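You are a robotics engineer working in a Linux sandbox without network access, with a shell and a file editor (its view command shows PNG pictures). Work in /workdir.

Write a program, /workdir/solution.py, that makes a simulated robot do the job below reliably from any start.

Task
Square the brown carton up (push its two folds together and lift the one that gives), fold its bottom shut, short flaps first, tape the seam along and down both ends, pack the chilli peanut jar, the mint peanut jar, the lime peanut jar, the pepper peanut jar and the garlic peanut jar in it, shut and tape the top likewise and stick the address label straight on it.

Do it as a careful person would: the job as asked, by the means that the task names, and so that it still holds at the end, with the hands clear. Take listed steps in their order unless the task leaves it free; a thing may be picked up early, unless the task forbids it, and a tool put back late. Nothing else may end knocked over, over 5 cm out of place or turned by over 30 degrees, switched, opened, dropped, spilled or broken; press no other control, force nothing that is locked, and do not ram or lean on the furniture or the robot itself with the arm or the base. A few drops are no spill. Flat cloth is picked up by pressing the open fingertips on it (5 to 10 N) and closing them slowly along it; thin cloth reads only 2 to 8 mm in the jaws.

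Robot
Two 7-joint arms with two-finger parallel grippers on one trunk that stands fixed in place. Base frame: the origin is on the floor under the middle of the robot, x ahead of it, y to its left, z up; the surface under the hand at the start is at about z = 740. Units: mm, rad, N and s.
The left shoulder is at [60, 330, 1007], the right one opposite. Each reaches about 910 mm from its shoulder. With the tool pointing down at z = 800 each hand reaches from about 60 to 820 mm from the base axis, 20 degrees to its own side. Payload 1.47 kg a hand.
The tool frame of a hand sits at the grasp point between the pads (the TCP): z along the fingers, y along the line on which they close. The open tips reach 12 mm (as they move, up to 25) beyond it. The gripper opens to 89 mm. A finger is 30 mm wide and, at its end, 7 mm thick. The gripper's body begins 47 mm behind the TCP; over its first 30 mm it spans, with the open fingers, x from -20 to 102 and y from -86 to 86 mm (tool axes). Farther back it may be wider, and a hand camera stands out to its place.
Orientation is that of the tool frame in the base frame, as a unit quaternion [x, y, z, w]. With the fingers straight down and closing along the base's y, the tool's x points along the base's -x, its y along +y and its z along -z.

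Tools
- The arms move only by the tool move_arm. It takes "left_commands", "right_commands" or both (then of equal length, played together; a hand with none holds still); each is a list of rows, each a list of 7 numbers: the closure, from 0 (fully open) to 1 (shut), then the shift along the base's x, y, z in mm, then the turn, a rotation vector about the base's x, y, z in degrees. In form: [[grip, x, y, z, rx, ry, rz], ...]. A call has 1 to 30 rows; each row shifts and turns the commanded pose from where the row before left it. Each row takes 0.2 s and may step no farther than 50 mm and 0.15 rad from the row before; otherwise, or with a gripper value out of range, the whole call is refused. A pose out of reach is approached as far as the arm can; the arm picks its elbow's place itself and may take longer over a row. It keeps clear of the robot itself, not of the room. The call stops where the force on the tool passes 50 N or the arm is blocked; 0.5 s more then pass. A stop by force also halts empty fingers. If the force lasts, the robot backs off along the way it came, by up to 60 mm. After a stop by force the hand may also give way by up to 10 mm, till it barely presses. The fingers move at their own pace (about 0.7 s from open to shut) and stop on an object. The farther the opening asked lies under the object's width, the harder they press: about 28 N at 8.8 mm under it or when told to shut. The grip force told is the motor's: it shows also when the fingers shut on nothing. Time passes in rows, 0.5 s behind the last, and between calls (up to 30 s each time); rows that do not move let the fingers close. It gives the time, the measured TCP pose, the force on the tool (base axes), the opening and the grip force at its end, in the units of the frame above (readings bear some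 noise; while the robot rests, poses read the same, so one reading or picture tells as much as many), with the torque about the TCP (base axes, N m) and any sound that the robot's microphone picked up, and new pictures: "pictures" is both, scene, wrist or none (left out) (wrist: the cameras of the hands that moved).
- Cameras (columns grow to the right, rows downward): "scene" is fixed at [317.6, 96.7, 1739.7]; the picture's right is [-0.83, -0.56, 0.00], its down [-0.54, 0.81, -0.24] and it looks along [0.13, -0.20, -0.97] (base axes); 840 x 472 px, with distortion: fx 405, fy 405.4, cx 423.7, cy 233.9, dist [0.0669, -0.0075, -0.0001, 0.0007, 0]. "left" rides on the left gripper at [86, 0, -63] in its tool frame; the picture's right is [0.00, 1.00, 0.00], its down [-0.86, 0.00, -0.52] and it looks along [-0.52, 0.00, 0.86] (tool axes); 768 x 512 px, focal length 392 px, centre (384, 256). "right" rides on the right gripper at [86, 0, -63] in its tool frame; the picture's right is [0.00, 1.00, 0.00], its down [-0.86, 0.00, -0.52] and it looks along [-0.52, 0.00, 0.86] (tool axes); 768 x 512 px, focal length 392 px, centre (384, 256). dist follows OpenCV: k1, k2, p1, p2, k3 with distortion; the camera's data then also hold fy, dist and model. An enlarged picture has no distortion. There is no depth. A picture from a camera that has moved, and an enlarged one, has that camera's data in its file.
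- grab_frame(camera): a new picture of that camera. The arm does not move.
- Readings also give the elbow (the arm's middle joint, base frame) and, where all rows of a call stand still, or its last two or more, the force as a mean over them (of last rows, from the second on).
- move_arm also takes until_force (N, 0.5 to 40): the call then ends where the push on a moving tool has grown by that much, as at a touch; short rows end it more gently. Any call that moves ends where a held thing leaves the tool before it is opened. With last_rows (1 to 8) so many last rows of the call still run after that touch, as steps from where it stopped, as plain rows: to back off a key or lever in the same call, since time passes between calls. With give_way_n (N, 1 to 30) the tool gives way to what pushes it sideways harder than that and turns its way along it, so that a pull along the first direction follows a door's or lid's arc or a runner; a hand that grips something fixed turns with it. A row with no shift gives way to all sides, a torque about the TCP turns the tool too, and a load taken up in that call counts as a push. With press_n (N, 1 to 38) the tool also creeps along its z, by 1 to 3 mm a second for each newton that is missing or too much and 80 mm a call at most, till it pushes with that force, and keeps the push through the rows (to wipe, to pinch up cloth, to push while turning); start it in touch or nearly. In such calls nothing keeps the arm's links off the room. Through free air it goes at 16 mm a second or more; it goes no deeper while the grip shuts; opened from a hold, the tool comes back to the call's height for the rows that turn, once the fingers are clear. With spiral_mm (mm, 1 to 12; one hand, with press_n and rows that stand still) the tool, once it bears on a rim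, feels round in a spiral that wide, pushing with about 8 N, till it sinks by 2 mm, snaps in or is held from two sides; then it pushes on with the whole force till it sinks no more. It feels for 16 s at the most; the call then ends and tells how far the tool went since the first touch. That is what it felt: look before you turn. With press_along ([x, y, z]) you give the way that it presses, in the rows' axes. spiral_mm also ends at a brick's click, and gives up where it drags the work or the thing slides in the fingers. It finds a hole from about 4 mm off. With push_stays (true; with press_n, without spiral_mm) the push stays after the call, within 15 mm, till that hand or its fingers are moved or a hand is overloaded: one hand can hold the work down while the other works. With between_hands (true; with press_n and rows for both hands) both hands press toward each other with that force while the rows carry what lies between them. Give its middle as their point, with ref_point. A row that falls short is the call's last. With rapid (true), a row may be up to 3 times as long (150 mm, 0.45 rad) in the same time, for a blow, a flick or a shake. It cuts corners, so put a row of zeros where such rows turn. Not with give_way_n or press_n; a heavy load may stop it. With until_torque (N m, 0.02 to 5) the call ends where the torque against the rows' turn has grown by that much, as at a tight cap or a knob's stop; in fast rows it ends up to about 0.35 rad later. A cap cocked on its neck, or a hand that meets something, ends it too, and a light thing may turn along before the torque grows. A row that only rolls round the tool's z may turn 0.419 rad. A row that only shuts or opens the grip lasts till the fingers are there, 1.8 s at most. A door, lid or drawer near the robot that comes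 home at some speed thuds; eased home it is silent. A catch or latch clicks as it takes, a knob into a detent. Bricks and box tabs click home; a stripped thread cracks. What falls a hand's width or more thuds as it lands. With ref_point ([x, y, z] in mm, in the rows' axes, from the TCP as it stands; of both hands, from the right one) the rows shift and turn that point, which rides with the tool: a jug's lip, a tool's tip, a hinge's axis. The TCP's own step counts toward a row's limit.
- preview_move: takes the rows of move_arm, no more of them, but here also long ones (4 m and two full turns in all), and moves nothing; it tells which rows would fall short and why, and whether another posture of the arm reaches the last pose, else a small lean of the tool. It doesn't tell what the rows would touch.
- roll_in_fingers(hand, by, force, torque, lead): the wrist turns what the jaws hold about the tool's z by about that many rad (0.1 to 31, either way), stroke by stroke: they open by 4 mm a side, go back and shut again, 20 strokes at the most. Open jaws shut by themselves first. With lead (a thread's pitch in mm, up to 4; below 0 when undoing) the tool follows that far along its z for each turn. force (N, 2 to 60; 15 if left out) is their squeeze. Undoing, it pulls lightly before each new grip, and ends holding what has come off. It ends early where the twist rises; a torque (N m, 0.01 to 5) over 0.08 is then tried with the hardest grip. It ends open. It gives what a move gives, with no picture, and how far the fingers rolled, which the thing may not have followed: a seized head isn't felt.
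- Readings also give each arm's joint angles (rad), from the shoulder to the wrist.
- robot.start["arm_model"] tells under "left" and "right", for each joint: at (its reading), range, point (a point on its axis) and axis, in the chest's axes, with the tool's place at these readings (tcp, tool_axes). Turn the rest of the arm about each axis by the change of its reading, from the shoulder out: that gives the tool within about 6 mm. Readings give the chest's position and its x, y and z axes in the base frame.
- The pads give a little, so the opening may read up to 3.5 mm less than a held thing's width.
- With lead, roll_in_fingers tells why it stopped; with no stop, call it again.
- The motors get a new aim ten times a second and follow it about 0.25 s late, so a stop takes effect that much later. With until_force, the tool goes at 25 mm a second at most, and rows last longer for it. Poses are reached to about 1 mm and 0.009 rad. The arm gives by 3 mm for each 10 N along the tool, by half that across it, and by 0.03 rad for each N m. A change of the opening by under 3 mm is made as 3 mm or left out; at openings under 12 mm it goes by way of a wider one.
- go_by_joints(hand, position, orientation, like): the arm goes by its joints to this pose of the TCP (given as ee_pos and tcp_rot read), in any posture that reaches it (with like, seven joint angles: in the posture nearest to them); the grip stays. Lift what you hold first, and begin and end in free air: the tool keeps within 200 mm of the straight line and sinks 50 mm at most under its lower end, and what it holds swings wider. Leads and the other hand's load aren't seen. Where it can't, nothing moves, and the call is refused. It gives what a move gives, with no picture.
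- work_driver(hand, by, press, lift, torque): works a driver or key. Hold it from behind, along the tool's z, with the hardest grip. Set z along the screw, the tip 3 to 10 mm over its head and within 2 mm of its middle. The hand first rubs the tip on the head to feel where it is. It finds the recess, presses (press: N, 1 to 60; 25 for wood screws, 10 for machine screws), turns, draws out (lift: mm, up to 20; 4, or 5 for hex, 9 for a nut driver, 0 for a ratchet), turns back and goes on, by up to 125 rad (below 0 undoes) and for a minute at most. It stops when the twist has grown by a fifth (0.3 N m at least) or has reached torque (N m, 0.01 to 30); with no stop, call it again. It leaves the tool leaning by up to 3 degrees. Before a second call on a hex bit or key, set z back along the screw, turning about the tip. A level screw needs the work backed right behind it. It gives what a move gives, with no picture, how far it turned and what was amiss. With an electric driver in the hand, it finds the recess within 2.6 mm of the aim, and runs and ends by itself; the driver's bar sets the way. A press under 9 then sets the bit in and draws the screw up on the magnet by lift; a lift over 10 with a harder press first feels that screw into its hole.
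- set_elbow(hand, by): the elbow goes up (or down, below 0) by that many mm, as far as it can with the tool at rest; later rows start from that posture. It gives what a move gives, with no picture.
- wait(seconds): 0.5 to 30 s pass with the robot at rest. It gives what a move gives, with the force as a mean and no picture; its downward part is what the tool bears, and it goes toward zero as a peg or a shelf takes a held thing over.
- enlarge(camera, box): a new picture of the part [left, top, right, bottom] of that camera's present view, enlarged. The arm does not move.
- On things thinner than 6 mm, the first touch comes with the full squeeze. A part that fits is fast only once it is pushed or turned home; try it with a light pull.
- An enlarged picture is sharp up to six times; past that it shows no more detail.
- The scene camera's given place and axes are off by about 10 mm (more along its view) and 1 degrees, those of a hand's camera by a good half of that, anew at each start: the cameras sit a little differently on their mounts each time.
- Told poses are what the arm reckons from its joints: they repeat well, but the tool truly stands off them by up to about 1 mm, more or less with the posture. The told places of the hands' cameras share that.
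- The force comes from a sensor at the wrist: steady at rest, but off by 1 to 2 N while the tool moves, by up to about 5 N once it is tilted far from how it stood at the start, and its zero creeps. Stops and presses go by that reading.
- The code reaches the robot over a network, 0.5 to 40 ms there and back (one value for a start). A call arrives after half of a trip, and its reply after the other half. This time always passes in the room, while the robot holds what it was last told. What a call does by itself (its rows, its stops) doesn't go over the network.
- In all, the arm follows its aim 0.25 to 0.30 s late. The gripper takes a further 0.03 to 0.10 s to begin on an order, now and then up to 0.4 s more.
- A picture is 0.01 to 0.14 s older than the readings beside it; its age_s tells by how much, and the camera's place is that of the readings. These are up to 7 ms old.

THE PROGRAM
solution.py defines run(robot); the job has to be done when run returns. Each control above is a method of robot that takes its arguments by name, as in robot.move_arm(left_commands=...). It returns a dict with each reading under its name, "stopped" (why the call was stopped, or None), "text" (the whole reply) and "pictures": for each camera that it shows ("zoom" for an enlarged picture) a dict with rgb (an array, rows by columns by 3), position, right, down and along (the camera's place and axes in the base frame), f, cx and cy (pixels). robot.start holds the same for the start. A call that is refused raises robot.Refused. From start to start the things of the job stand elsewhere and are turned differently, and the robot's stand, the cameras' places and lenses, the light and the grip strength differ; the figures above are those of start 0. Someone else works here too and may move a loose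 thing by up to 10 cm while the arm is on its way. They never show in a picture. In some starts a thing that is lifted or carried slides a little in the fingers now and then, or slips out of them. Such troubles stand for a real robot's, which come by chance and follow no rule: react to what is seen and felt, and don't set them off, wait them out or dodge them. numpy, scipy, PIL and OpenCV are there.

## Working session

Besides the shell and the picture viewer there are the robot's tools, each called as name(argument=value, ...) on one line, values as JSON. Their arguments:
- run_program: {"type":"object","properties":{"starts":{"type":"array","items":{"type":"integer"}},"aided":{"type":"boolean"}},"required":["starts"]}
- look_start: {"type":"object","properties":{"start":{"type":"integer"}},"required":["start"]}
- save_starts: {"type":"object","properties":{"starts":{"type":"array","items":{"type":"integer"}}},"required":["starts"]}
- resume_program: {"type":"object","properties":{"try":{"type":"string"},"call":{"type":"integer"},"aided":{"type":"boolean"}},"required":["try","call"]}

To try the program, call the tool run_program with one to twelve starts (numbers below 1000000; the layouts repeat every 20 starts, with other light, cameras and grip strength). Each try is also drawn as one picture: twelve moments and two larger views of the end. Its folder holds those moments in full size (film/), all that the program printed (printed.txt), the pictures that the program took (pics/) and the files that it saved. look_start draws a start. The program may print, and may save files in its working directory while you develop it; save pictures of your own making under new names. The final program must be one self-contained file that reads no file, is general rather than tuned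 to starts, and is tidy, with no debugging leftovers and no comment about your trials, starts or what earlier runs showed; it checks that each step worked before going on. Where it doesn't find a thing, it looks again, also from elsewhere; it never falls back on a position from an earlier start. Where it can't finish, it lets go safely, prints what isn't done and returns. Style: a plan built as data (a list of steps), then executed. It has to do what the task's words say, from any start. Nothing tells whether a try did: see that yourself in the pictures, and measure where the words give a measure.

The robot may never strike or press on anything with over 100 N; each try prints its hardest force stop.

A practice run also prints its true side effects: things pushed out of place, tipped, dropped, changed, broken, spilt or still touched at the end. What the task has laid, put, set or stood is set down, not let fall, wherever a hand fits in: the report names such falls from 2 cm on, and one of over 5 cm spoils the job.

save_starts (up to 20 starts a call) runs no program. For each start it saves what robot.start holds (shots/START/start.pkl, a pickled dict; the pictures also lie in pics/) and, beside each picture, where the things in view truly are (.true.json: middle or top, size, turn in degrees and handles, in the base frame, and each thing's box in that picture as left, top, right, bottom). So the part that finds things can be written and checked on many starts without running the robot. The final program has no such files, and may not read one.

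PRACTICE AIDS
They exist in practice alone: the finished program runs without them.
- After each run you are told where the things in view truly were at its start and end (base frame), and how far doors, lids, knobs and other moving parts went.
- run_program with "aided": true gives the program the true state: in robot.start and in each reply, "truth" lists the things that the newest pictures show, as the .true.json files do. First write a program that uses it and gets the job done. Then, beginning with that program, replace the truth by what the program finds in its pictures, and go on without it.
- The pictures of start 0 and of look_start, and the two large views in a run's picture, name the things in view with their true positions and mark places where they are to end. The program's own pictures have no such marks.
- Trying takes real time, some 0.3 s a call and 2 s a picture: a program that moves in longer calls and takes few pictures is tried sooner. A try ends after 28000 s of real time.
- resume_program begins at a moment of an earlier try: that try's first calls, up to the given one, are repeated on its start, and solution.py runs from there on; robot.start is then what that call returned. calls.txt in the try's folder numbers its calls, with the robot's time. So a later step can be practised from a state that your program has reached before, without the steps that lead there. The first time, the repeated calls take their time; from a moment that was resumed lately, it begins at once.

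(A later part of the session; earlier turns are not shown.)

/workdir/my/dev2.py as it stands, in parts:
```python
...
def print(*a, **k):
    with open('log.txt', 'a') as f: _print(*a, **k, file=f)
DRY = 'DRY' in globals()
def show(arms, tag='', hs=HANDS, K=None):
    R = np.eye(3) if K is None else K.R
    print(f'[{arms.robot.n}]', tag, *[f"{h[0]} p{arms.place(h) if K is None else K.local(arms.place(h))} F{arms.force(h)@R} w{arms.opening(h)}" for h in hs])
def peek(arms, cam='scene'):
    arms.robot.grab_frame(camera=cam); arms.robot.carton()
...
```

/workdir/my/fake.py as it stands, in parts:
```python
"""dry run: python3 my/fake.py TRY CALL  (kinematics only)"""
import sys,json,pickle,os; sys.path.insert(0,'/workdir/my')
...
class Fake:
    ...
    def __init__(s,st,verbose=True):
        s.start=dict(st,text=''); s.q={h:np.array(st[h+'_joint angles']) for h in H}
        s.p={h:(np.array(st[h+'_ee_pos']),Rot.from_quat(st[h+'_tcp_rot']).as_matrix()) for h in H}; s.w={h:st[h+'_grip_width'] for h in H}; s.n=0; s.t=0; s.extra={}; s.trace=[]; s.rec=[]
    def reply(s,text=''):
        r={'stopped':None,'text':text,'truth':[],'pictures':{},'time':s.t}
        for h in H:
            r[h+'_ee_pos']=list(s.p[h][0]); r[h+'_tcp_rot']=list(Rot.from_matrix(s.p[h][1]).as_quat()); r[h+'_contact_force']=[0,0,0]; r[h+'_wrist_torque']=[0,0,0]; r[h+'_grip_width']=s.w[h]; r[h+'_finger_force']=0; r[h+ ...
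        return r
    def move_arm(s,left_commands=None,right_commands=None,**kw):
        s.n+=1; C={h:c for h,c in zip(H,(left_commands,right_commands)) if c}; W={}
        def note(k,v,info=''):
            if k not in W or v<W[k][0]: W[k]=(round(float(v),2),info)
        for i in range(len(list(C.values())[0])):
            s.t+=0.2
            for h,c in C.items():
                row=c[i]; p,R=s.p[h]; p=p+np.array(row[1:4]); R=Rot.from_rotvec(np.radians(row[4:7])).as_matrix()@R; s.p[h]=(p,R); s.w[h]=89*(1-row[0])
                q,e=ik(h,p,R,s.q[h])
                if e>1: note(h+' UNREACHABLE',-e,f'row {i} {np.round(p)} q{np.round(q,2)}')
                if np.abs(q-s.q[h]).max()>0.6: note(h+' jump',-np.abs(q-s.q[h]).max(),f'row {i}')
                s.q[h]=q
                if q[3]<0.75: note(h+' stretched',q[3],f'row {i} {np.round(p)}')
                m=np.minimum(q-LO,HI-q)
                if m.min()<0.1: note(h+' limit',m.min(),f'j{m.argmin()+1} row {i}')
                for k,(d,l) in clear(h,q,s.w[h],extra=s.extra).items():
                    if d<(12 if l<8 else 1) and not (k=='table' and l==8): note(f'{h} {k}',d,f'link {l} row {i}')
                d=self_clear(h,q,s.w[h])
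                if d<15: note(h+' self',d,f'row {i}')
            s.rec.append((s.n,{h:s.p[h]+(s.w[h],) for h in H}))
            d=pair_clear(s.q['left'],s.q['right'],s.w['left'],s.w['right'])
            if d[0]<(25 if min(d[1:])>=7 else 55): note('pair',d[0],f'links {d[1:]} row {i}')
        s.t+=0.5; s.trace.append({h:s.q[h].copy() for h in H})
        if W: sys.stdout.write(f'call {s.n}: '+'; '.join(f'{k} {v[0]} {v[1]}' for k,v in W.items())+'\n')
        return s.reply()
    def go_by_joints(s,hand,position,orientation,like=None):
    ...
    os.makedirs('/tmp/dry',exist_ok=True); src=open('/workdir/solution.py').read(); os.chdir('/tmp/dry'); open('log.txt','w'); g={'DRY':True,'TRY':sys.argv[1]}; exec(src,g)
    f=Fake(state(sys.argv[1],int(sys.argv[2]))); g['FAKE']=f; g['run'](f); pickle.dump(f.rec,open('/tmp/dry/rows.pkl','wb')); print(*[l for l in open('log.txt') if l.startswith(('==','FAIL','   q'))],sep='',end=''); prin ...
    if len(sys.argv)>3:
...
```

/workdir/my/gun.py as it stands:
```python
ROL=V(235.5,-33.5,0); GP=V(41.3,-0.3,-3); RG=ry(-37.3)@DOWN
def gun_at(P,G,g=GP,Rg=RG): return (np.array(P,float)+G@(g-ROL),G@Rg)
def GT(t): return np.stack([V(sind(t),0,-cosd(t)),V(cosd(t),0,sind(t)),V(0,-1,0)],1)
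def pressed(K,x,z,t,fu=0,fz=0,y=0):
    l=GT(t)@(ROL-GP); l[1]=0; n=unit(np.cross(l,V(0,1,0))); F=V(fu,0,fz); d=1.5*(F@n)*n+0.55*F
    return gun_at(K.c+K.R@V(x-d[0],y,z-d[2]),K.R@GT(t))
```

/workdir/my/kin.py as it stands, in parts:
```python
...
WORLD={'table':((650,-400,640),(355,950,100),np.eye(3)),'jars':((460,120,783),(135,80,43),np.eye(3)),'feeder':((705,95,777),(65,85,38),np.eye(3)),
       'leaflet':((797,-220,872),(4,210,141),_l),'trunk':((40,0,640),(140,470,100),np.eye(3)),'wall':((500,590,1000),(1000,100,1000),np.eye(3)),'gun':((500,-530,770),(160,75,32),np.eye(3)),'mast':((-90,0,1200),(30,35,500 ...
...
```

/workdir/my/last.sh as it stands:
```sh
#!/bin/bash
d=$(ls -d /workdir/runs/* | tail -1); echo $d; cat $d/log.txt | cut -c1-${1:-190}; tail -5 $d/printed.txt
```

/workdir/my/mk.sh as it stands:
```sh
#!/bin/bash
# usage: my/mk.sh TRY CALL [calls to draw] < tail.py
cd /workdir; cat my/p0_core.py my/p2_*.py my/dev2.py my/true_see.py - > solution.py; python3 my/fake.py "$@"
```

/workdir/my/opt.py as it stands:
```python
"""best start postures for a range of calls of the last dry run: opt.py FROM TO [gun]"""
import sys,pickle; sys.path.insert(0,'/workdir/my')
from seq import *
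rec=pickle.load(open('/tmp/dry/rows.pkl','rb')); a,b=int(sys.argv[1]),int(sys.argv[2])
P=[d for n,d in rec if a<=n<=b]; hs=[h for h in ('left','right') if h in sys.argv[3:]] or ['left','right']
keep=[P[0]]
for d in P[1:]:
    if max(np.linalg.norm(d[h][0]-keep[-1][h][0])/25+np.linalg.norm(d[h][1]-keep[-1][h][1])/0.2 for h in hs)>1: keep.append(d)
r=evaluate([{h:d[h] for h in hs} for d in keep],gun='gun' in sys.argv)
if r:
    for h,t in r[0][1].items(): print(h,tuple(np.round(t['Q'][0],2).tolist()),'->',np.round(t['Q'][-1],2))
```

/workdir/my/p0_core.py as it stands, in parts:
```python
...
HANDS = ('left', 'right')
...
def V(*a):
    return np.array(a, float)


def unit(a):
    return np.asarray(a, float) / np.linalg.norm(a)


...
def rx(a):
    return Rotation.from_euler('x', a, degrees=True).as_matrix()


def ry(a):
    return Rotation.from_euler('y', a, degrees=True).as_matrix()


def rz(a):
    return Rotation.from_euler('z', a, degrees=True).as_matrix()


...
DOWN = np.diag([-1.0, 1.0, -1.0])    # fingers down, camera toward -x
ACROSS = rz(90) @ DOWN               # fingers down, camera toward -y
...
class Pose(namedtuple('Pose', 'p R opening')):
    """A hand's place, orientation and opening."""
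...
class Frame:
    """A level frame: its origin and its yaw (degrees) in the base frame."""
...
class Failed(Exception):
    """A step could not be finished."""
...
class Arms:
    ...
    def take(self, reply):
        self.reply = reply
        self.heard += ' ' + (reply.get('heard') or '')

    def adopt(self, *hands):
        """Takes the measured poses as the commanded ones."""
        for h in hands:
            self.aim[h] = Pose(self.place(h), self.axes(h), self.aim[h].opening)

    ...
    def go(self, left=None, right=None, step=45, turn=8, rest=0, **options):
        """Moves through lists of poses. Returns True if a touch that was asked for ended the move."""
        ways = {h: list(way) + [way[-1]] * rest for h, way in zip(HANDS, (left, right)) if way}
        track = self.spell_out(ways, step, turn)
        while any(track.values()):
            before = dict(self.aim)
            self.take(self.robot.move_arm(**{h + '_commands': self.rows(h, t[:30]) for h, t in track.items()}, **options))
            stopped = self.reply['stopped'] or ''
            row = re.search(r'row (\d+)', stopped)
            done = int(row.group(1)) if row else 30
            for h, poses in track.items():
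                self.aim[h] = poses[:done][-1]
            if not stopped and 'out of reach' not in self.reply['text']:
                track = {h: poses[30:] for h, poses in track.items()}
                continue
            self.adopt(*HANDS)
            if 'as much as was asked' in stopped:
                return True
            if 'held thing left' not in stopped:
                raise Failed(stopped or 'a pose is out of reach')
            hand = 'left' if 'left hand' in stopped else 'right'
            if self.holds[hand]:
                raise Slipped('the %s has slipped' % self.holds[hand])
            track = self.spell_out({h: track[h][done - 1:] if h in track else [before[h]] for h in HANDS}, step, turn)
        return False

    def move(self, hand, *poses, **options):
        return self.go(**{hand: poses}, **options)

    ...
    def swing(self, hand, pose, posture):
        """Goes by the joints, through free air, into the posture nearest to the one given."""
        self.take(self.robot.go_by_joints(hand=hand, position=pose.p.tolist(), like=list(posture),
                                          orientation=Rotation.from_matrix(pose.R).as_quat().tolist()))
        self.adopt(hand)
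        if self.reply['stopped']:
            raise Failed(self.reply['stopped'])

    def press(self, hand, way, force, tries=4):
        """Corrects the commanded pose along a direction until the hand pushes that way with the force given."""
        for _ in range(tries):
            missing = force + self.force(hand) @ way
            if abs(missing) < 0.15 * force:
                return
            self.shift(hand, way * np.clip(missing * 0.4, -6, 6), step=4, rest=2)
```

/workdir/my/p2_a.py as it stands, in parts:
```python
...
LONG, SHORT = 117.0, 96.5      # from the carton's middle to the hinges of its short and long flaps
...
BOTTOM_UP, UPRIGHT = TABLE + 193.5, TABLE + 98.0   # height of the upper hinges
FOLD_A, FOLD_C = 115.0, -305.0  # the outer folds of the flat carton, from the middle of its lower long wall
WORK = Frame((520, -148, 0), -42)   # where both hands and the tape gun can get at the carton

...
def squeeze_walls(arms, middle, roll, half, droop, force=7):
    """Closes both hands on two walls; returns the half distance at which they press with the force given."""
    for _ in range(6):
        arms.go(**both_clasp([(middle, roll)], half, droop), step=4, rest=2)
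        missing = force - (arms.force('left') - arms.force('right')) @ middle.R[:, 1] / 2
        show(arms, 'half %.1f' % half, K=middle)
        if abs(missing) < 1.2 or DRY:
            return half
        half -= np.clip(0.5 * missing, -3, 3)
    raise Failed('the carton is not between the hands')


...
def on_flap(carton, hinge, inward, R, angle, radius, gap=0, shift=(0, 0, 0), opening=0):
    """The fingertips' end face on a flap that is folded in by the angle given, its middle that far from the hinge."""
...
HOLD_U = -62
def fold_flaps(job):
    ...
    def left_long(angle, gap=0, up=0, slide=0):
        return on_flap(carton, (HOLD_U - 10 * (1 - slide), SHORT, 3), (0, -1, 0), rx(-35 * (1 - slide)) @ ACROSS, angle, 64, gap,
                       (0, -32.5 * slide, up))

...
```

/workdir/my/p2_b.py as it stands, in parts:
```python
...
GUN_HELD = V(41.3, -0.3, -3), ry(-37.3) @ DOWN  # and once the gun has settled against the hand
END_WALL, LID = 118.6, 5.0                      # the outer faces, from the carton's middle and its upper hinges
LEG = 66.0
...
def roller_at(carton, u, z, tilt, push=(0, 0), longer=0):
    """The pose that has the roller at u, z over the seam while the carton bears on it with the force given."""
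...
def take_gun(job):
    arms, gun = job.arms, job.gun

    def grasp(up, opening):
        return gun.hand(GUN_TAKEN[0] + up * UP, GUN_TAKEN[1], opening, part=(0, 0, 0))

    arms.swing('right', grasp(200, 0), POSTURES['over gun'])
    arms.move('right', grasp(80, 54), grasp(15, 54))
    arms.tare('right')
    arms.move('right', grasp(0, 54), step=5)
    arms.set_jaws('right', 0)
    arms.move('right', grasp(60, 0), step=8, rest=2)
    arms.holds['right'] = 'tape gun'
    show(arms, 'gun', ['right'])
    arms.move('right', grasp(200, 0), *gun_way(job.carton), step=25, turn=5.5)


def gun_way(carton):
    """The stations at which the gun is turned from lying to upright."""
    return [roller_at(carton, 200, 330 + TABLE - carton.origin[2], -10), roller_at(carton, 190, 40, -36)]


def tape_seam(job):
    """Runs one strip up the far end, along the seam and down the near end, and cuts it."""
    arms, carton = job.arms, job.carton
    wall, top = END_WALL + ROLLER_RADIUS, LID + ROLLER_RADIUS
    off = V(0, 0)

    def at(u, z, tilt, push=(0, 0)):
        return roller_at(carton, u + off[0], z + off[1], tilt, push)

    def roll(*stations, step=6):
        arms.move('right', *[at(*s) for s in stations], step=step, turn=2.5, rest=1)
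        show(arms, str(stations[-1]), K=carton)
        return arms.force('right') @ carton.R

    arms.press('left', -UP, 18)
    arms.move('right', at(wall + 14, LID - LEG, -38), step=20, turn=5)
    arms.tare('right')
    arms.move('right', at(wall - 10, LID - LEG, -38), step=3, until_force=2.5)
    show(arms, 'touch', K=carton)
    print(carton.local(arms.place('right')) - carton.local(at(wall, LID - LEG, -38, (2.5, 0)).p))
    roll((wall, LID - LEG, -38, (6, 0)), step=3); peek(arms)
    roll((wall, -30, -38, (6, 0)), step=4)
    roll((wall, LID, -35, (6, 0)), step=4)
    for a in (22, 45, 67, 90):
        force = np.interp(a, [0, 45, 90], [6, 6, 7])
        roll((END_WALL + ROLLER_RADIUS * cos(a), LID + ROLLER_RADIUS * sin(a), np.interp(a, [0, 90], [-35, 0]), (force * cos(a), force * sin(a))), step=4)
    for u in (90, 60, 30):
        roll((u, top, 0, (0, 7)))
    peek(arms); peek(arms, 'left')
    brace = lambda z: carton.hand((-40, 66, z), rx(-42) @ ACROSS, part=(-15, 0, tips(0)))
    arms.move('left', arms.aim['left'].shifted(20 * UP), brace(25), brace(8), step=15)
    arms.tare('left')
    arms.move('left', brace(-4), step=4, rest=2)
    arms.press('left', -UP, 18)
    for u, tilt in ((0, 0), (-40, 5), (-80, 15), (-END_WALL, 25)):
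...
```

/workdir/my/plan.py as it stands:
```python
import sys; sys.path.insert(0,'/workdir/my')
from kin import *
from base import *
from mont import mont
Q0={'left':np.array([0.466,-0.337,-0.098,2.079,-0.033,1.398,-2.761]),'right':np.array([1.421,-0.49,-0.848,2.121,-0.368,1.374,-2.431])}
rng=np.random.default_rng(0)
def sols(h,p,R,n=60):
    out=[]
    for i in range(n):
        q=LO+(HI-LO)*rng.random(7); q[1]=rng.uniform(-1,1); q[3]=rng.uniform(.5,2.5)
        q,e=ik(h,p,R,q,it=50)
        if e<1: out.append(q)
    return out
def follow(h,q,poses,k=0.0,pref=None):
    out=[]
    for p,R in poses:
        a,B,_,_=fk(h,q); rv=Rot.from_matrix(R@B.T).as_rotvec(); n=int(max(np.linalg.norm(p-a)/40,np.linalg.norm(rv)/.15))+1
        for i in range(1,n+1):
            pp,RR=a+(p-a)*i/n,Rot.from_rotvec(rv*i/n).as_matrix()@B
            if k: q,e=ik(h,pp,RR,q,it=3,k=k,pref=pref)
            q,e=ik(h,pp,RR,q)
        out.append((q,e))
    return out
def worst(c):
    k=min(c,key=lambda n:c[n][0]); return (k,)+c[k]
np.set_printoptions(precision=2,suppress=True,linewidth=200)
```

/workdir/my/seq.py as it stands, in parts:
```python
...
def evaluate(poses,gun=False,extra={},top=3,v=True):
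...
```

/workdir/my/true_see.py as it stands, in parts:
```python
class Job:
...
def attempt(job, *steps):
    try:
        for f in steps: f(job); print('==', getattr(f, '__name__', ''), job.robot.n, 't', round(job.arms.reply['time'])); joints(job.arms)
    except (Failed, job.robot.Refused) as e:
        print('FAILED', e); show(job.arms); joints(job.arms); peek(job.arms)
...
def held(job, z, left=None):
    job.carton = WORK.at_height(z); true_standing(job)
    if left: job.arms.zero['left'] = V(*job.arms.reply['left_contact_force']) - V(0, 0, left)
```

```bash
cd /workdir; sed -i "s/    if left: job.arms.zero\['left'\] = .*/    if left: job.arms.zero['left'] = V(*job.arms.reply['left_contact_force']) - V(0, 0, left); job.arms.aim['left'] = job.arms.aim['left'].shifted(-0.4 * left * UP)/" my/true_see.py
my/mk.sh 041_start15 71 <<'EOF'
def run(robot):
    job=Job(robot); held(job,BOTTOM_UP,17)
    attempt(job,true_gun,take_gun,tape_seam,cut_tape)
EOF
```

```text
call 1 swing right: far from like [-0.78, -0.27, 0.19, 2.43, 0.46, 0.67, 2.23]
call 2: right gun -35.0 link 8 row 4
call 4: right gun -38.0 link 8 row 1
call 5: right gun -38.0 link 8 row 0
call 6: right gun -38.0 link 8 row 0
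call 7: right limit 0.03 j7 row 29; right jump -1.0 row 12; right UNREACHABLE -556.81 row 29 [ 682. -357. 1215.] q[-2.6 -1.2  1.1  1.9  1.6  2.3  3. ]
call 8: right UNREACHABLE -763.4 row 10 [ 768. -367. 1111.] q[-2.6 -1.2  1.5  2.1  1.6  2.3  3. ]; right limit 0.03 j7 row 10; pair 53.0 links (7, 2) row 10
call 13: right UNREACHABLE -751.94 row 0 [ 763. -363. 1093.] q[-2.6 -1.2  1.5  2.1  1.6  2.3  3. ]; right limit 0.03 j7 row 5; right gun 8.0 link 7 row 5
call 15: right UNREACHABLE -692.3 row 0 [ 736. -338. 1005.] q[-2.7 -1.2  1.8  2.1  1.6  2.3  3. ]; right limit 0.03 j7 row 8; right gun 2.0 link 7 row 8
call 16: right UNREACHABLE -686.26 row 1 [ 722. -326. 1010.] q[-2.7 -1.2  1.8  2.1  1.6  2.3  3. ]; right limit 0.03 j7 row 2; right gun 4.0 link 7 row 0
call 18: right UNREACHABLE -704.09 row 7 [ 722. -326. 1041.] q[-2.6 -1.2  1.7  2.1  1.6  2.3  3. ]; right limit 0.03 j7 row 8; right gun 8.0 link 7 row 0
call 19: right UNREACHABLE -714.69 row 11 [ 716. -321. 1083.] q[-2.6 -1.2  1.6  2.2  1.6  2.3  3. ]; right limit 0.03 j7 row 11
call 20: right UNREACHABLE -710.94 row 0 [ 714. -319. 1086.] q[-2.6 -1.2  1.6  2.2  1.6  2.3  3. ]; right limit 0.03 j7 row 8
call 21: right UNREACHABLE -681.9 row 0 [ 697. -303. 1106.] q[-2.5 -1.2  1.5  2.2  1.6  2.3  3. ]; right limit 0.03 j7 row 8
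call 22: right UNREACHABLE -652.95 row 0 [ 677. -286. 1123.] q[-2.5 -1.2  1.4  2.2  1.6  2.3  3. ]; right limit 0.03 j7 row 8
call 23: right UNREACHABLE -626.39 row 0 [ 656. -266. 1134.] q[-2.5 -1.2  1.4  2.2  1.6  2.3  3. ]; right limit 0.03 j7 row 8
call 24: right UNREACHABLE -603.93 row 0 [ 632. -245. 1141.] q[-2.5 -1.2  1.3  2.2  1.6  2.3  3. ]; right limit 0.03 j7 row 5
call 25: right UNREACHABLE -603.1 row 0 [ 611. -226. 1141.] q[-2.5 -1.2  1.3  2.2  1.6  2.3  3. ]; right limit 0.03 j7 row 6
call 26: right UNREACHABLE -602.8 row 0 [ 589. -206. 1141.] q[-2.5 -1.2  1.4  2.3  1.6  2.3  3. ]; right limit 0.03 j7 row 6
call 36: right UNREACHABLE -602.41 row 0 [ 566. -185. 1141.] q[-2.5 -1.2  1.4  2.3  1.6  2.3  3. ]; right limit 0.03 j7 row 5
call 37: right UNREACHABLE -600.25 row 0 [ 544. -165. 1141.] q[-2.5 -1.2  1.4  2.4  1.6  2.3  3. ]; right limit 0.03 j7 row 10
call 38: right UNREACHABLE -586.0 row 0 [ 501. -126. 1143.] q[-2.5 -1.2  1.4  2.5  1.6  2.3  3. ]; right limit 0.03 j7 row 13; right self 13.05 row 13
call 39: right UNREACHABLE -545.91 row 0 [ 444.  -76. 1142.] q[-2.3 -1.2  1.2  2.7  1.6  2.3  3. ]; right limit 0.03 j7 row 13; right self -26.75 row 13
call 42: right UNREACHABLE -518.01 row 0 [ 391.  -28. 1135.] q[-2.3 -1.2  1.2  2.9  1.6  2.3  3. ]; right limit 0.03 j7 row 11; right self -29.16 row 1
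call 43: right UNREACHABLE -498.84 row 0 [ 363.   -2. 1120.] q[-1.7 -1.2  0.6  3.   1.4  2.3  3. ]; right limit 0.03 j7 row 11; right self -8.13 row 0
call 44: right UNREACHABLE -515.15 row 10 [ 315.   40. 1068.] q[-1.6 -1.2  0.6  3.   1.5  2.4  3. ]; right limit 0.03 j7 row 11; right self -10.75 row 5
call 45: right UNREACHABLE -541.38 row 10 [ 299.   55. 1033.] q[-1.6 -1.2  0.6  3.   1.5  2.4  3. ]; right limit 0.03 j7 row 11; right self -10.75 row 0
call 46: right UNREACHABLE -552.86 row 12 [295.  58. 989.] q[-1.6 -1.2  0.6  3.   1.5  2.4  3. ]; right limit 0.03 j7 row 12; right self -10.75 row 0
call 47: right UNREACHABLE -558.02 row 8 [295.  58. 958.] q[-1.6 -1.2  0.6  3.   1.5  2.4  3. ]; right limit 0.03 j7 row 8; right self -10.75 row 0
call 50: right UNREACHABLE -553.49 row 0 [297.  57. 961.] q[-1.6 -1.2  0.6  3.   1.5  2.4  3. ]; right limit 0.03 j7 row 13; right self -10.75 row 0
call 51: right UNREACHABLE -510.28 row 0 [ 318.   38. 1004.] q[-1.6 -1.2  0.6  3.   1.5  2.4  3. ]; right limit 0.03 j7 row 9; right self -10.75 row 0
call 52: right UNREACHABLE -495.91 row 0 [ 336.   21. 1028.] q[-1.6 -1.2  0.6  3.   1.5  2.4  3. ]; right limit 0.03 j7 row 7; right self -10.75 row 0
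call 53: right UNREACHABLE -495.27 row 5 [ 361.   -1. 1049.] q[-1.6 -1.2  0.6  3.   1.5  2.4  3. ]; right limit 0.03 j7 row 5; right self -10.75 row 0
call 54: right UNREACHABLE -499.29 row 4 [ 369.   -8. 1055.] q[-1.6 -1.2  0.6  3.   1.5  2.4  3. ]; right limit 0.03 j7 row 4; right self -10.75 row 0
call 55: right UNREACHABLE -508.7 row 4 [ 356.    4. 1053.] q[-1.6 -1.2  0.6  3.   1.5  2.4  3. ]; right limit 0.03 j7 row 5; right self -10.75 row 0
call 56: right UNREACHABLE -523.77 row 7 [ 337.   21. 1053.] q[-1.6 -1.2  0.6  3.   1.5  2.4  3. ]; right limit 0.03 j7 row 7; right self -10.75 row 0
== true_gun 0 t 133
   q [0.45, 0.5, 0.49, 1.45, -0.24, 1.25, -1.32] [0.04, -0.29, -0.21, 2.02, 0.41, 1.35, 2.0]
== take_gun 8 t 18
   q [0.45, 0.5, 0.49, 1.45, -0.24, 1.25, -1.32] [-2.58, -1.23, 1.48, 2.1, 1.56, 2.32, 3.03]
== tape_seam 49 t 86
   q [0.05, 0.79, 0.64, 1.27, 0.29, 1.34, -1.84] [-1.56, -1.23, 0.56, 3.05, 1.5, 2.35, 3.03]
== cut_tape 58 t 101
   q [0.05, 0.79, 0.64, 1.27, 0.29, 1.34, -1.84] [-1.56, -1.23, 0.56, 3.05, 1.5, 2.35, 3.03]
dry ok 58 calls 101 s {'left': array([ 0.1,  0.8,  0.6,  1.3,  0.3,  1.3, -1.8]), 'right': array([-1.6, -1.2,  0.6,  3. ,  1.5,  2.4,  3. ])}
```

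```bash
cd /workdir; python3 - <<'E'
s=open('my/fake.py').read()
s=s.replace("        if W: sys.stdout.write(f'call {s.n}: '","        W={k:v for k,v in W.items() if not (k=='right gun')}; s.warn=getattr(s,'warn',0)+bool(W)\n        if W and s.warn<=12: sys.stdout.write(f'call {s.n}: '")
s=s.replace("('==','FAIL','   q')","('FAIL',)")
open('my/fake.py','w').write(s)
E
cat > my/t10.py <<'EOF'
from seq import *
import kin
del kin.WORLD['gun']
np.set_printoptions(precision=2,suppress=True,linewidth=200)
def way(K,gy,H=(411,-552,769),mid=(500,-430,1130),n=4):
    G=lambda x,z,t: gun_at(K.c+K.R@V(x,0,z),K.R@GT(t))+(22,)
    R0=rz(gy)@ry(-24)@DOWN; g0=V(*H)+rz(gy)@V(45,0,1)
    e=G(175,20,-38); R1=e[1]
    sw=np.cross(R0[:,2],R1[:,2]); sw=unit(sw)*np.arccos(R0[:,2]@R1[:,2])
    Rs=Rot.from_rotvec(sw).as_matrix()@R0; M=Rs.T@R1; phi=np.degrees(np.arctan2(M[1,0],M[0,0]))%360-360
    Rm=Rot.from_rotvec(sw/2).as_matrix()@R0@rz(phi/2)
    P=[(g0+V(0,0,200),R0,22),(g0,R0,22),(g0+V(0,0,250),R0,22),(V(*mid),Rm,22),e,G(145,-61,-38),G(128,5,-35),G(118,15,0),G(0,15,0),G(-118,15,25),G(-128,5,72),G(-128,-61,75),G(-133,-61,33),G(-170,-40,33),G(-170,60,25)]
    return P,phi,Rm
if __name__=='__main__':
  for c in ((505,-148),(520,-148)):
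    for z in (933.5,838):
      for gy in (-14,15):
        K=Box(c+(z,),-43); P,phi,Rm=way(K,gy); print(c,z,gy,round(phi),Rot.from_matrix(Rm@RG.T).as_euler('ZYX',degrees=True).round(),end=' ')
        r=evaluate([{'right':p} for p in P],extra={'box':(K.c-V(0,0,100),(118,98,100),K.R)})
EOF
cd my; python3 t10.py
```

```text
(505, -148) 933.5 -14 -207 [ 85.  11. -26.] score 38 | r lim 0.30 j7 self 58 ('mast', 33, 4) q0 [-0.5 -0.3 -0.1  2.5  0.2  0.6  2.7] | pair None 68
(505, -148) 933.5 15 -181 [ 97.  11. -33.] score 62 | r lim 0.44 j4 self 83 ('table', 41, 7) q0 [ 0.1 -0.3 -0.6  2.4  0.2  0.7  2.2] | pair None 66
(505, -148) 838 -14 -207 [ 85.  11. -26.] score 23 | r lim 0.11 j7 self 83 ('table', 41, 7) q0 [-0.1 -0.3 -0.4  2.5 -0.   0.6  2.8] | pair None 68
(505, -148) 838 15 -181 [ 97.  11. -33.] score 62 | r lim 0.46 j4 self 83 ('table', 41, 7) q0 [ 0.2 -0.4 -0.8  2.4  0.1  0.7  2.3] | pair None 66
(520, -148) 933.5 -14 -207 [ 85.  11. -26.] score 41 | r lim 0.23 j4 self 61 ('mast', 30, 3) q0 [-0.5 -0.3 -0.1  2.5  0.2  0.6  2.7] | pair None 68
(520, -148) 933.5 15 -181 [ 97.  11. -33.] score 61 | r lim 0.31 j4 self 83 ('table', 41, 7) q0 [ 0.1 -0.3 -0.6  2.4  0.2  0.7  2.2] | pair None 66
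(520, -148) 838 -14 -207 [ 85.  11. -26.] score 23 | r lim 0.11 j7 self 83 ('leaflet', 29, 7) q0 [-0.1 -0.3 -0.4  2.5 -0.   0.6  2.8] | pair None 68
(520, -148) 838 15 -181 [ 97.  11. -33.] score 44 | r lim 0.49 j4 self 83 ('leaflet', 29, 7) q0 [ 0.2 -0.4 -0.8  2.4  0.1  0.7  2.3] | pair None 66
```

```bash
cd /workdir; python3 - <<'E'
import json,numpy as np
np.set_printoptions(precision=2,suppress=True)
S=[json.loads(l) for l in open(f'runs/041_start15/states.jsonl')]
t=0
for s in S:
    if s['call']=='go_by_joints' or s['n'] in (1,4,10,19,31,42,49): print(s['n'],s['call'],round(s['time']-t,1),np.array(s['left_joint angles']),np.array(s['right_joint angles']))
    t=s.get('time',t)
E
grep -n "': (" my/p2_a.py
```

```text
1 move_arm 1.4 [ 0.46 -0.47  0.03  2.02  0.01  1.59 -2.66] [ 1.13 -0.46 -0.43  1.97 -0.19  1.6  -2.41]
2 go_by_joints 4.6 [ 0.72  0.29  0.01  1.6  -0.16  1.39  0.77] [ 1.13 -0.46 -0.43  1.97 -0.19  1.6  -2.41]
3 go_by_joints 5.2 [ 0.72  0.29  0.01  1.6  -0.16  1.39  0.77] [-0.18 -0.17  0.04  2.2  -0.34  1.09  1.59]
4 move_arm 1.6 [ 0.72  0.53  0.01  1.85 -0.2   0.92  0.86] [-0.19  0.19  0.    2.41 -0.61  0.56  1.91]
10 move_arm 1.1 [ 0.73  0.61  0.01  1.78 -0.21  0.93  0.88] [-0.15  0.23 -0.01  2.41 -0.67  0.54  2.  ]
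19 move_arm 1.6 [ 0.74  0.45  0.09  1.35 -0.06  1.36  0.84] [-0.66  0.33  0.49  2.36  0.6   0.68  0.87]
31 move_arm 1.5 [ 0.64  0.21  0.05  1.64 -0.04  1.31  0.71] [-0.52 -0.21  0.6   2.2   0.74  1.19  1.33]
42 move_arm 2.7 [ 0.32  0.22 -0.04  1.69  1.02  1.31 -0.45] [-0.63 -0.43  0.06  2.36  0.99  1.49 -0.59]
44 go_by_joints 1.7 [ 0.24  0.14  0.67  1.67  0.24  1.14 -1.02] [-0.63 -0.43  0.06  2.36  0.99  1.49 -0.59]
45 go_by_joints 3.6 [ 0.24  0.14  0.67  1.67  0.25  1.14 -1.01] [0.08 0.23 0.12 1.44 0.1  1.41 2.02]
49 move_arm 3.6 [ 0.11  0.29  0.65  1.66  0.22  1.25 -1.64] [0.11 0.18 0.05 1.72 0.09 1.13 2.42]
11:    'lift fold': (0.54, 0.27, 0.2, 1.77, -0.21, 1.21, 0.49),
12:    'push fold': (0.17, -0.19, -0.3, 2.35, -0.4, 0.91, 1.13),
13:    'left at flap': (0.2, 0.12, 0.7, 1.68, 0.25, 1.12, -1.0),
14:    'right at flap': (0.05, 0.2, 0.1, 1.48, 0.08, 1.4, 2.05),
15:    'over gun': (-0.6, -0.3, 0.0, 2.3, 0.8, 0.7, 1.5),
```

```bash
cd /workdir; python3 - <<'E'
s=open('my/p0_core.py').read()
a=s.index("        self.take(self.robot.go_by_joints"); b=s.index("    def press")
s=s[:a]+'''        for _ in range(2):
            self.take(self.robot.go_by_joints(hand=hand, position=pose.p.tolist(), like=list(posture),
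                                              orientation=Rotation.from_matrix(pose.R).as_quat().tolist()))
            self.adopt(hand)
            if self.reply['stopped']:
                raise Failed(self.reply['stopped'])
            print('   swing', hand, np.round(self.reply[hand + '_joint angles'], 2).tolist(), posture)
            if abs(self.reply[hand + '_joint angles'][2] - posture[2]) < 0.15:
                break

'''+s[b:]
open('my/p0_core.py','w').write(s)
s=open('my/p2_a.py').read()
s=s.replace("(-0.6, -0.3, 0.0, 2.3, 0.8, 0.7, 1.5)","(-0.3, -0.3, -0.25, 2.45, 0.2, 0.65, 2.4)").replace("Frame((520, -148, 0), -42)","Frame((510, -148, 0), -42)")
open('my/p2_a.py','w').write(s)
s=open('my/p2_b.py').read()
a=s.index("    return [roller_at(carton, 200"); b=s.index("def tape_seam")
s=s[:a]+'''    return [Pose(V(500, -450, 1130), rz(90) @ ry(11) @ rx(-30) @ GUN_HELD[1], 0), roller_at(carton, 175, 20, -38)]


'''+s[b:]
s=s.replace("grasp(200, 0), *gun_way","grasp(250, 0), *gun_way")
open('my/p2_b.py','w').write(s)
E
my/mk.sh 041_start15 71 <<'EOF'
def run(robot):
    job=Job(robot); held(job,BOTTOM_UP,17)
    attempt(job,true_gun,take_gun,tape_seam,cut_tape)
EOF
python3 my/opt.py 8 60 gun
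```

```text
score -16 | l lim 0.55 j4 self 89 ('wall', 65, 2) q0 [ 0.   0.8  1.2  1.4 -0.8  1.4 -1. ] | r lim -0.08 j4 self 83 ('mast', 72, 5) q0 [-1.   0.6  1.1  1.1  0.2  1.3 -1.1] | pair (-1, 7, 9, 40) 70
left (0.02, 0.82, 1.24, 1.41, -0.77, 1.44, -1.04) -> [-0.26  1.22  1.4   1.26 -0.46  1.38 -1.43]
right (-0.96, 0.6, 1.13, 1.08, 0.19, 1.33, -1.08) -> [-1.66  0.63  2.72  2.64 -1.55  0.71  0.99]Traceback (most recent call last):
  File "/workdir/my/fake.py", line 68, in <module>
    f=Fake(state(sys.argv[1],int(sys.argv[2]))); g['FAKE']=f; g['run'](f); pickle.dump(f.rec,open('/tmp/dry/rows.pkl','wb')); print(*[l for l in open('log.txt') if l.startswith(('FAIL',))],sep='',end=''); print('dry ok',f.n,'calls',round(f.t),'s',{h:np.round(f.q[h],2) for h in H})
                                                              ~~~~~~~~^^^
  File "<string>", line 601, in run
  File "<string>", line 591, in attempt
  File "<string>", line 460, in take_gun
  File "<string>", line 194, in move
  File "<string>", line 173, in go
  File "<string>", line 541, in call
  File "/workdir/my/fake.py", line 45, in move_arm
    W={k:v for k,v in W.items() if not (k=='right gun')}; s.warn=getattr(s,'warn',0)+bool(W)
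                                                                 ~~~~~~~~~~~~~~~~~~~^~~~~~~~
TypeError: unsupported operand type(s) for +: 'function' and 'bool'
```

```bash
cd /workdir; sed -i "s/s.warn=getattr(s,'warn',0)+bool(W)/s.warn+=bool(W)/; s/s.rec=\[\]/s.rec=[]; s.warn=0/" my/fake.py; python3 my/fake.py 041_start15 71;  python3 my/opt.py 7 60 gun
```

```text
call 26: pair 37.0 links (5, 8) row 5
call 29: pair 37.0 links (5, 8) row 0
dry ok 58 calls 102 s {'left': array([ 0. ,  0.8,  0.6,  1.3,  0.3,  1.3, -1.8]), 'right': array([ 0.2, -0.9,  0.9,  2.8,  0.1,  0.1, -0.1])}
score -2 | l lim 0.62 j4 self 89 ('wall', 59, 2) q0 [ 0.   0.8  1.2  1.4 -0.8  1.4 -1. ] | r lim 0.34 j4 self 83 ('gun', 62, 7) q0 [ 0.4 -0.  -0.9  2.6  0.6  0.3  2. ] | pair (-1, 7, 9, 65) 95
left (0.02, 0.82, 1.24, 1.41, -0.77, 1.44, -1.04) -> [-0.29  1.21  1.41  1.33 -0.46  1.35 -1.42]
right (0.39, -0.04, -0.91, 2.55, 0.63, 0.3, 2.04) -> [ 0.88 -0.59  0.07  2.67 -1.34  0.41  0.93]
```

```bash
cd /workdir; python3 - <<'E'
s=open('my/p2_a.py').read()
s=s.replace("""        return on_flap(carton, (HOLD_U - 10 * (1 - slide), SHORT, 3), (0, -1, 0), rx(-35 * (1 - slide)) @ ACROSS, angle, 64, gap,
                       (0, -32.5 * slide, up))""","""        R = rx(-35 * (1 - slide)) @ ry(-15 * slide) @ ACROSS
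        return on_flap(carton, (HOLD_U - 10 * (1 - slide), SHORT, 3), (0, -1, 0), R, angle, 64, gap, (0, -32.5 * slide, up))""")
open('my/p2_a.py','w').write(s)
s=open('my/p2_b.py').read()
s=s.replace("for u in (90, 60, 30):","for u in (90, 65, 45):")
open('my/p2_b.py','w').write(s)
E
my/mk.sh 041_start15 71 <<'EOF'
def run(robot):
    job=Job(robot); held(job,BOTTOM_UP,17)
    attempt(job,true_gun,take_gun,tape_seam,cut_tape)
EOF
```

```text
call 26: pair 51.0 links (5, 8) row 3
call 29: pair 51.0 links (5, 8) row 0
dry ok 58 calls 102 s {'left': array([ 0. ,  0.8,  0.6,  1.3,  0.3,  1.3, -1.8]), 'right': array([ 0.2, -0.9,  0.9,  2.8,  0.1,  0.1, -0.1])}
```

resume_program(try="041_start15", call=71, aided=true)

```text
start 15: the program ran to its end; ended at 232 s after 52 calls; force stops 0; side effects: carton front bottom is still touched; tape gun is still touched; picture: runs/042_start15/film.png
truly, at the start (base frame, mm): brown carton middle [475.0, -125.0, 742.0], turned -90.0 degrees; chilli peanut jar middle [373.0, 166.0, 788.0], turned -99.0 degrees; brown carton inside top [430.0, -125.0, 838.0], turned -90.0 degrees; mint peanut jar middle [419.0, 74.0, 788.0], turned -90.0 degrees; lime peanut jar middle [465.0, 166.0, 788.0], turned -81.0 degrees; pepper peanut jar middle [511.0, 74.0, 788.0], turned -99.0 degrees; garlic peanut jar middle [557.0, 166.0, 788.0], turned -90.0 degrees; address label middle [669.0, 85.0, 815.0], turned -90.0 degrees; brown carton left bottom flap middle [380.0, -105.0, 749.0], turned to 0.0 degrees (shut 90.0, open 0.0); brown carton front bottom flap middle [376.0, -125.0, 742.0], turned to 0.0 degrees (shut 90.0, open 0.0); brown carton left wall middle [475.0, -105.0, 749.0], turned to 2.0 degrees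 (shut 90.0, open 0.0); jar board middle [465.0, 120.0, 745.0], turned -90.0 degrees; brown carton back bottom flap middle [376.0, -315.0, 752.0], turned to 0.0 degrees (shut 90.0, open 0.0); brown carton back wall middle [475.0, -315.0, 752.0], turned to 178.0 degrees (shut 90.0, open 0.0); brown carton left top flap middle [570.0, -105.0, 749.0], turned to 0.0 degrees (shut 90.0, open 0.0); brown carton front top flap middle [574.0, -125.0, 742.0], turned to 0.0 degrees (shut 90.0, open 0.0)
truly, at the end (base frame, mm): brown carton middle [528.0, -45.0, 886.0], turned 133.0 degrees; chilli peanut jar middle [372.0, 176.0, 788.0], turned -101.0 degrees; brown carton inside top [457.0, -111.0, 931.0], turned 133.0 degrees; mint peanut jar middle [415.0, 82.0, 788.0], turned -91.0 degrees; lime peanut jar middle [464.0, 173.0, 788.0], turned -83.0 degrees; pepper peanut jar middle [507.0, 80.0, 788.0], turned -101.0 degrees; garlic peanut jar middle [556.0, 171.0, 788.0], turned -92.0 degrees; address label middle [669.0, 85.0, 815.0], turned -90.0 degrees; brown carton front bottom flap middle [493.0, -78.0, 937.0], turned to 90.2 degrees (shut 90.0, open 0.0); red tape gun middle [379.0, -16.0, 1052.0], turned -55.0 degrees; brown carton left bottom flap middle [503.0, -160.0, 933.0], turned to 90.0 degrees (shut 90.0, open 0.0); brown carton right bottom flap middle [409.0, -60.0, 933.0], turned to 90.0 degrees (shut 90.0, open 0.0); brown carton back bottom flap middle [419.0, -142.0, 937.0], turned to 89.7 degrees (shut 90.0, open 0.0); brown carton left wall middle [535.0, -196.0, 886.0], turned to 89.1 degrees (shut 90.0, open 0.0); brown carton right wall middle [377.0, -24.0, 886.0], turned to 89.1 degrees (shut 90.0, open 0.0); brown carton back wall middle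 [384.0, -174.0, 886.0], turned to 90.9 degrees (shut 90.0, open 0.0)
truly, parts that move: brown carton left bottom flap turns from 90 (shut) to 0 (open) degrees: 0 at the start, 0 to 90 on the way, 90 at the end; brown carton front bottom flap turns from 90 (shut) to 0 (open) degrees: 0 at the start, -4.5 to 90.3 on the way, 90.2 at the end; brown carton left wall turns from 90 (shut) to 0 (open) degrees: 2 at the start, 2 to 128.1 on the way, 89.1 at the end; brown carton back bottom flap turns from 90 (shut) to 0 (open) degrees: 0 at the start, -4.1 to 90.3 on the way, 89.7 at the end; brown carton back wall turns from 90 (shut) to 0 (open) degrees: 178 at the start, 51.9 to 178 on the way, 90.9 at the end; brown carton left top flap turns from 90 (shut) to 0 (open) degrees: 0 at the start, 0 to 0.2 on the way, 0.2 at the end; brown carton front top flap turns from 90 (shut) to 0 (open) degrees: 0 at the start, -1.3 to 2 on the way, 0.5 at the end; brown carton back top flap turns from 90 (shut) to 0 (open) degrees: 0 at the start, -0.6 to 4.5 on the way, 1.7 at the end
```

```bash
cd /workdir; my/last.sh 220 
```

```text
/workdir/runs/042_start15
   [1] carton [589, -83, 886] yaw 136 tilt 90 in [522, -153, 931]  Bb=90 Fb=90 Lb=90 Rb=90 Rt=0 Bw=92 Lw=88 Rw=88
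   true [ 519.5 -150.   886. ] -44.0 expected [ 510.  -148.   933.5] -42
== true_gun 1 t 133
   q [0.45, 0.5, 0.49, 1.45, -0.24, 1.25, -1.32] [0.04, -0.29, -0.21, 2.02, 0.41, 1.35, 2.0]
   swing right [-0.3, -0.28, -0.28, 2.44, 0.26, 0.62, 2.38] (-0.3, -0.3, -0.25, 2.45, 0.2, 0.65, 2.4)
[7] gun r p[ 455.7 -552.   828.3] F[ 0.1 -0.1 -4. ] w21.9
== take_gun 9 t 154
   q [0.45, 0.5, 0.49, 1.45, -0.24, 1.25, -1.32] [-0.1, 0.85, -0.63, 0.9, 1.52, 1.75, -0.97]
   [12 move_arm] stopped in row 7 (right hand): touch
[12] touch l p[-62.8  -5.2  31.7] F[7.  0.8 2.5] w0.0 r p[277.5   2.3  71.6] F[ 1.  -0.3 -0.1] w21.9
[ 4.2 -0.7 -1.9]
[13] (130.6, -61.0, -38, (6, 0)) l p[-63.   -6.1  31.9] F[ 6.5 -0.3  2.7] w0.0 r p[271.9   1.8  75.8] F[ 4.7  0.5 -0. ] w21.9
   [14] carton [585, -79, 886] yaw 137 tilt 90 in [519, -149, 931]  Bb=89 Fb=89 Lb=90 Rb=90 Rt=0 Bw=92 Rw=88
   [15 move_arm] heard: rip
[15] (130.6, -30, -38, (6, 0)) l p[-63.   -6.   31.9] F[ 6.5 -0.3  2.7] w0.0 r p[271.7   1.7 106.2] F[ 3.8 -0.1 -0.8] w21.9
   [16 move_arm] heard: rip
[16] (130.6, 5.0, -35, (6, 0)) l p[-62.7  -6.   31.9] F[ 7.9 -0.1  2.7] w0.0 r p[263.1   2.2 150.6] F[ 3.7 -0.2  1.2] w22.5
[17] (np.float64(129.72620625480144), np.float64(9.495279120990944), np.float64(-26.444444444444443), (np.float64(5.5631031274007245), np.float64(2.247639560495472))) l p[-62.8  -6.   32. ] F[ 7.5 -0.3  2.7] w0.0 r p[239
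   [18 move_arm] heard: rip
[18] (np.float64(127.08528137423856), np.float64(13.48528137423857), np.float64(-17.5), (np.float64(4.242640687119286), np.float64(4.242640687119285))) l p[-62.8  -6.   32. ] F[ 7.3 -0.5  2.8] w0.0 r p[212.5   3.2 188.3]
[19] (np.float64(123.28877354187128), np.float64(16.046058241429286), np.float64(-8.944444444444443), (np.float64(2.535410878197065), np.float64(5.973053715735835))) l p[-62.8  -6.   32. ] F[ 7.5 -0.3  2.7] w0.0 r p[185.
[20] (np.float64(118.6), np.float64(17.0), np.float64(0.0), (np.float64(4.286263797015736e-16), np.float64(7.0))) l p[-62.8  -6.   32. ] F[ 7.7 -0.3  2.6] w0.0 r p[153.7   3.  207.3] F[ 2.7 -0.8  0.7] w21.9
[21] (90, 17.0, 0, (0, 7)) l p[-63.1  -6.3  31.2] F[ 7.  -0.3  2.4] w0.0 r p[128.1   2.8 209. ] F[5.6 0.1 1.5] w22.5
[22] (65, 17.0, 0, (0, 7)) l p[-62.8  -5.8  30.9] F[ 7.1 -0.7  2. ] w0.0 r p[103.7   2.6 209.7] F[ 6.3 -0.5  2.3] w22.5
[23] (45, 17.0, 0, (0, 7)) l p[-62.8  -6.   30.6] F[ 7.5 -1.1  1.2] w0.0 r p[ 85.    1.7 211.3] F[ 8.1 -0.8  3.6] w23.1
   [24] carton [542, -47, 886] yaw 134 tilt 90 in [472, -114, 931]  Bb=90 Fb=90 Lb=90 Rb=90 Bw=91 Lw=89 Rw=89
   [25] carton [542, -47, 886] yaw 134 tilt 90 in [472, -114, 931]  Bb=90 Fb=90 Lb=90 Rb=90 Bw=91 Lw=89 Rw=89
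[30] (0, 17.0, 0, (0, 7)) l p[-39.7  70.   32.9] F[-6.6  0.1 16.1] w0.0 r p[ 39.9   2.8 213.5] F[8.9 0.1 6. ] w29.1
   [31 move_arm] heard: rip
[31] (-40, 17.0, 5, (0, 7)) l p[-39.7  69.9  32.8] F[-3.6 -0.2 15.7] w0.0 r p[-23.7   3.4 216.8] F[ 1.  -0.1  9.9] w21.9
   [32 move_arm] heard: rip, rip
[32] (-80, 17.0, 15, (0, 7)) l p[-39.7  69.6  32.8] F[-3.4 -0.6 15.7] w0.0 r p[-101.3    4.4  216.8] F[1.1 0.9 9.3] w21.9
   [33 move_arm] heard: rip, rip
[33] (-118.6, 17.0, 25, (0, 7)) l p[-39.7  69.5  32.8] F[-3.5 -0.8 15.7] w0.0 r p[-176.2    4.8  210.1] F[ 1.3  1.1 10.3] w21.9
   [34] carton [528, -45, 886] yaw 133 tilt 90 in [457, -111, 931]  Bb=90 Fb=90 Lb=90 Rb=90 Ft=0 Lw=89 Rw=89
   [35] carton [528, -45, 886] yaw 133 tilt 90 in [457, -111, 931]  Bb=90 Fb=90 Lb=90 Rb=90 Ft=0 Lw=89 Rw=89
[36] (np.float64(-123.09527912099094), np.float64(16.12620625480145), np.float64(36.48888888888889), (np.float64(-2.4391051526858276), np.float64(6.036997097512638))) l p[-39.7  69.4  32.8] F[-3.5 -0.8 15.6] w0.0 r p[-21
[37] (np.float64(-127.08528137423856), np.float64(13.485281374238571), np.float64(48.5), (np.float64(-4.242640687119285), np.float64(4.242640687119286))) l p[-39.7  69.3  32.8] F[-3.4 -0.8 15.6] w0.0 r p[-252.5    4.5  1
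[38] (np.float64(-129.72620625480144), np.float64(9.495279120990947), np.float64(60.51111111111111), (np.float64(-5.326156142344767), np.float64(2.151906764400296))) l p[-39.5  69.3  33. ] F[-3.3 -1.4 15.4] w0.0 r p[-282
[39] (np.float64(-130.6), np.float64(5.000000000000002), np.float64(72.0), (np.float64(-5.5), np.float64(6.735557395310443e-16))) l p[-39.5  69.2  33. ] F[-3.3 -1.3 15.6] w0.0 r p[-303.9    3.7  101.7] F[0.3 0.9 8.2] w22
[40] (-130.6, -30, 75, (-5.5, 0)) l p[-39.5  68.9  33. ] F[-3.1 -1.7 15.4] w0.0 r p[-310.     4.    57.8] F[-0.3  2.1 10.5] w28.8
[41] (-130.6, -61.0, 75, (-5.5, 0)) l p[-39.7  67.7  32.8] F[-3.1 -2.5 15.3] w0.0 r p[-310.2    4.8   27.4] F[-0.4  3.6 11.6] w35.1
   [42] carton [527, -46, 886] yaw 133 tilt 90 in [456, -112, 931]  Bb=90 Fb=90 Lb=90 Rb=90 Ft=-0 Lw=89 Rw=89
   [43] carton [527, -46, 886] yaw 133 tilt 90 in [456, -112, 931]  Bb=90 Fb=90 Lb=90 Rb=90 Ft=-0 Lw=89 Rw=89
== tape_seam 43 t 216
   q [0.07, 0.81, 0.65, 1.15, 0.27, 1.44, -1.81] [-0.14, -1.47, 1.64, 2.67, 0.06, 0.14, 0.14]
   [44 move_arm] heard: rip
[44] cut 0 60 l p[-39.7  67.5  32.8] F[-2.8 -2.6 15.3] w0.0 r p[-284.4    4.8   71. ] F[-0.8  3.6 13. ] w36.9
   [45 move_arm] heard: rip
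[45] cut 0 50 l p[-39.6  67.2  32.8] F[-2.8 -2.9 15.2] w0.0 r p[-260.2    5.2   97.3] F[-0.9  3.5 14.3] w38.4
   [46 move_arm] heard: rip
[46] cut 0 42 l p[-39.6  67.2  32.8] F[-2.8 -2.9 15.1] w0.0 r p[-238.7    4.8  115.4] F[-1.3  3.2 15.7] w39.9
[47] cut -1 37 l p[-39.6  67.1  32.8] F[-2.7 -3.2 15. ] w0.0 r p[-224.8    6.   125.7] F[-1.6  3.5 17.2] w41.1
   [48 move_arm] heard: rip
[48] cut -3 33 l p[-39.6  67.1  32.8] F[-2.4 -3.1 15. ] w0.0 r p[-213.6    5.5  133.4] F[-1.3  3.4 18.2] w42.0
   [49 move_arm] heard: rip
[49] cut -15 33 l p[-39.6  66.8  32.9] F[-3.  -3.7 15.2] w0.0 r p[-229.     5.3  129.8] F[ 2.5  4.3 16.1] w43.2
[50] cut -40 33 l p[-39.7  69.7  32.9] F[-3.1 -0.7 15.1] w0.0 r p[-251.9    3.3  125.6] F[ 1.9 -0.5 13.6] w45.3
   [51] carton [528, -45, 886] yaw 133 tilt 90 in [457, -111, 931]  Bb=90 Fb=90 Lb=90 Rb=90 Ft=0 Lw=89 Rw=89
   [52] carton [528, -45, 886] yaw 133 tilt 90 in [457, -111, 931]  Bb=90 Fb=90 Lb=90 Rb=90 Ft=0 Lw=89 Rw=89
== cut_tape 52 t 232
   q [0.07, 0.81, 0.65, 1.15, 0.27, 1.44, -1.81] [0.08, -0.86, 0.96, 2.72, 0.12, 0.11, -0.08]
```

```bash
cd /workdir; python3 - <<'E'
s=open('my/p0_core.py').read()
s=s.replace("""            if 'as much as was asked' in stopped:
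                return True
""","""            if 'as much as was asked' in stopped:
                idle = {h: [before[h]] for h in HANDS if h not in track}
                if any(np.linalg.norm(way[0].p - self.aim[h].p) > 2 for h, way in idle.items()):
                    self.go(**idle, step=4)
                return True
""")
open('my/p0_core.py','w').write(s)
s=open('my/p2_b.py').read()
s=s.replace("show(arms, str(stations[-1]), K=carton)","show(arms, '%.0f %.0f %.0f' % stations[-1][:3], K=carton)")
a=s.index("    arms.move('right', at(wall - 10"); b=s.index("    roll((wall, -30, -38")
s=s[:a]+"""    for _ in range(6):
        missing = 6 - roll((wall, LID - LEG, -38, (6, 0)), step=3)[0]
        if missing < 1 or DRY: break
        off[0] -= min(4, 1.5 * missing)
    print(off); peek(arms)
"""+s[b:]
open('my/p2_b.py','w').write(s)
E
my/mk.sh 042_start15 80 <<'EOF'
def run(robot):
    job=Job(robot); held(job,BOTTOM_UP,17); job.arms.holds['right']='gun'
    attempt(job,tape_seam,cut_tape)
EOF
sed -n 78,82p runs/042_start15/calls.txt
```

```text
call 13: pair 50.0 links (5, 8) row 3
call 16: pair 50.0 links (5, 8) row 1
dry ok 45 calls 76 s {'left': array([ 0. ,  0.8,  0.6,  1.3,  0.3,  1.3, -1.9]), 'right': array([ 0.2, -0.9,  0.9,  2.8,  0.3,  0.1, -0.2])}
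78 143.1 s move_arm
79 149.7 s move_arm
80 153.7 s move_arm
81 156.0 s move_arm
82 157.1 s wait
```

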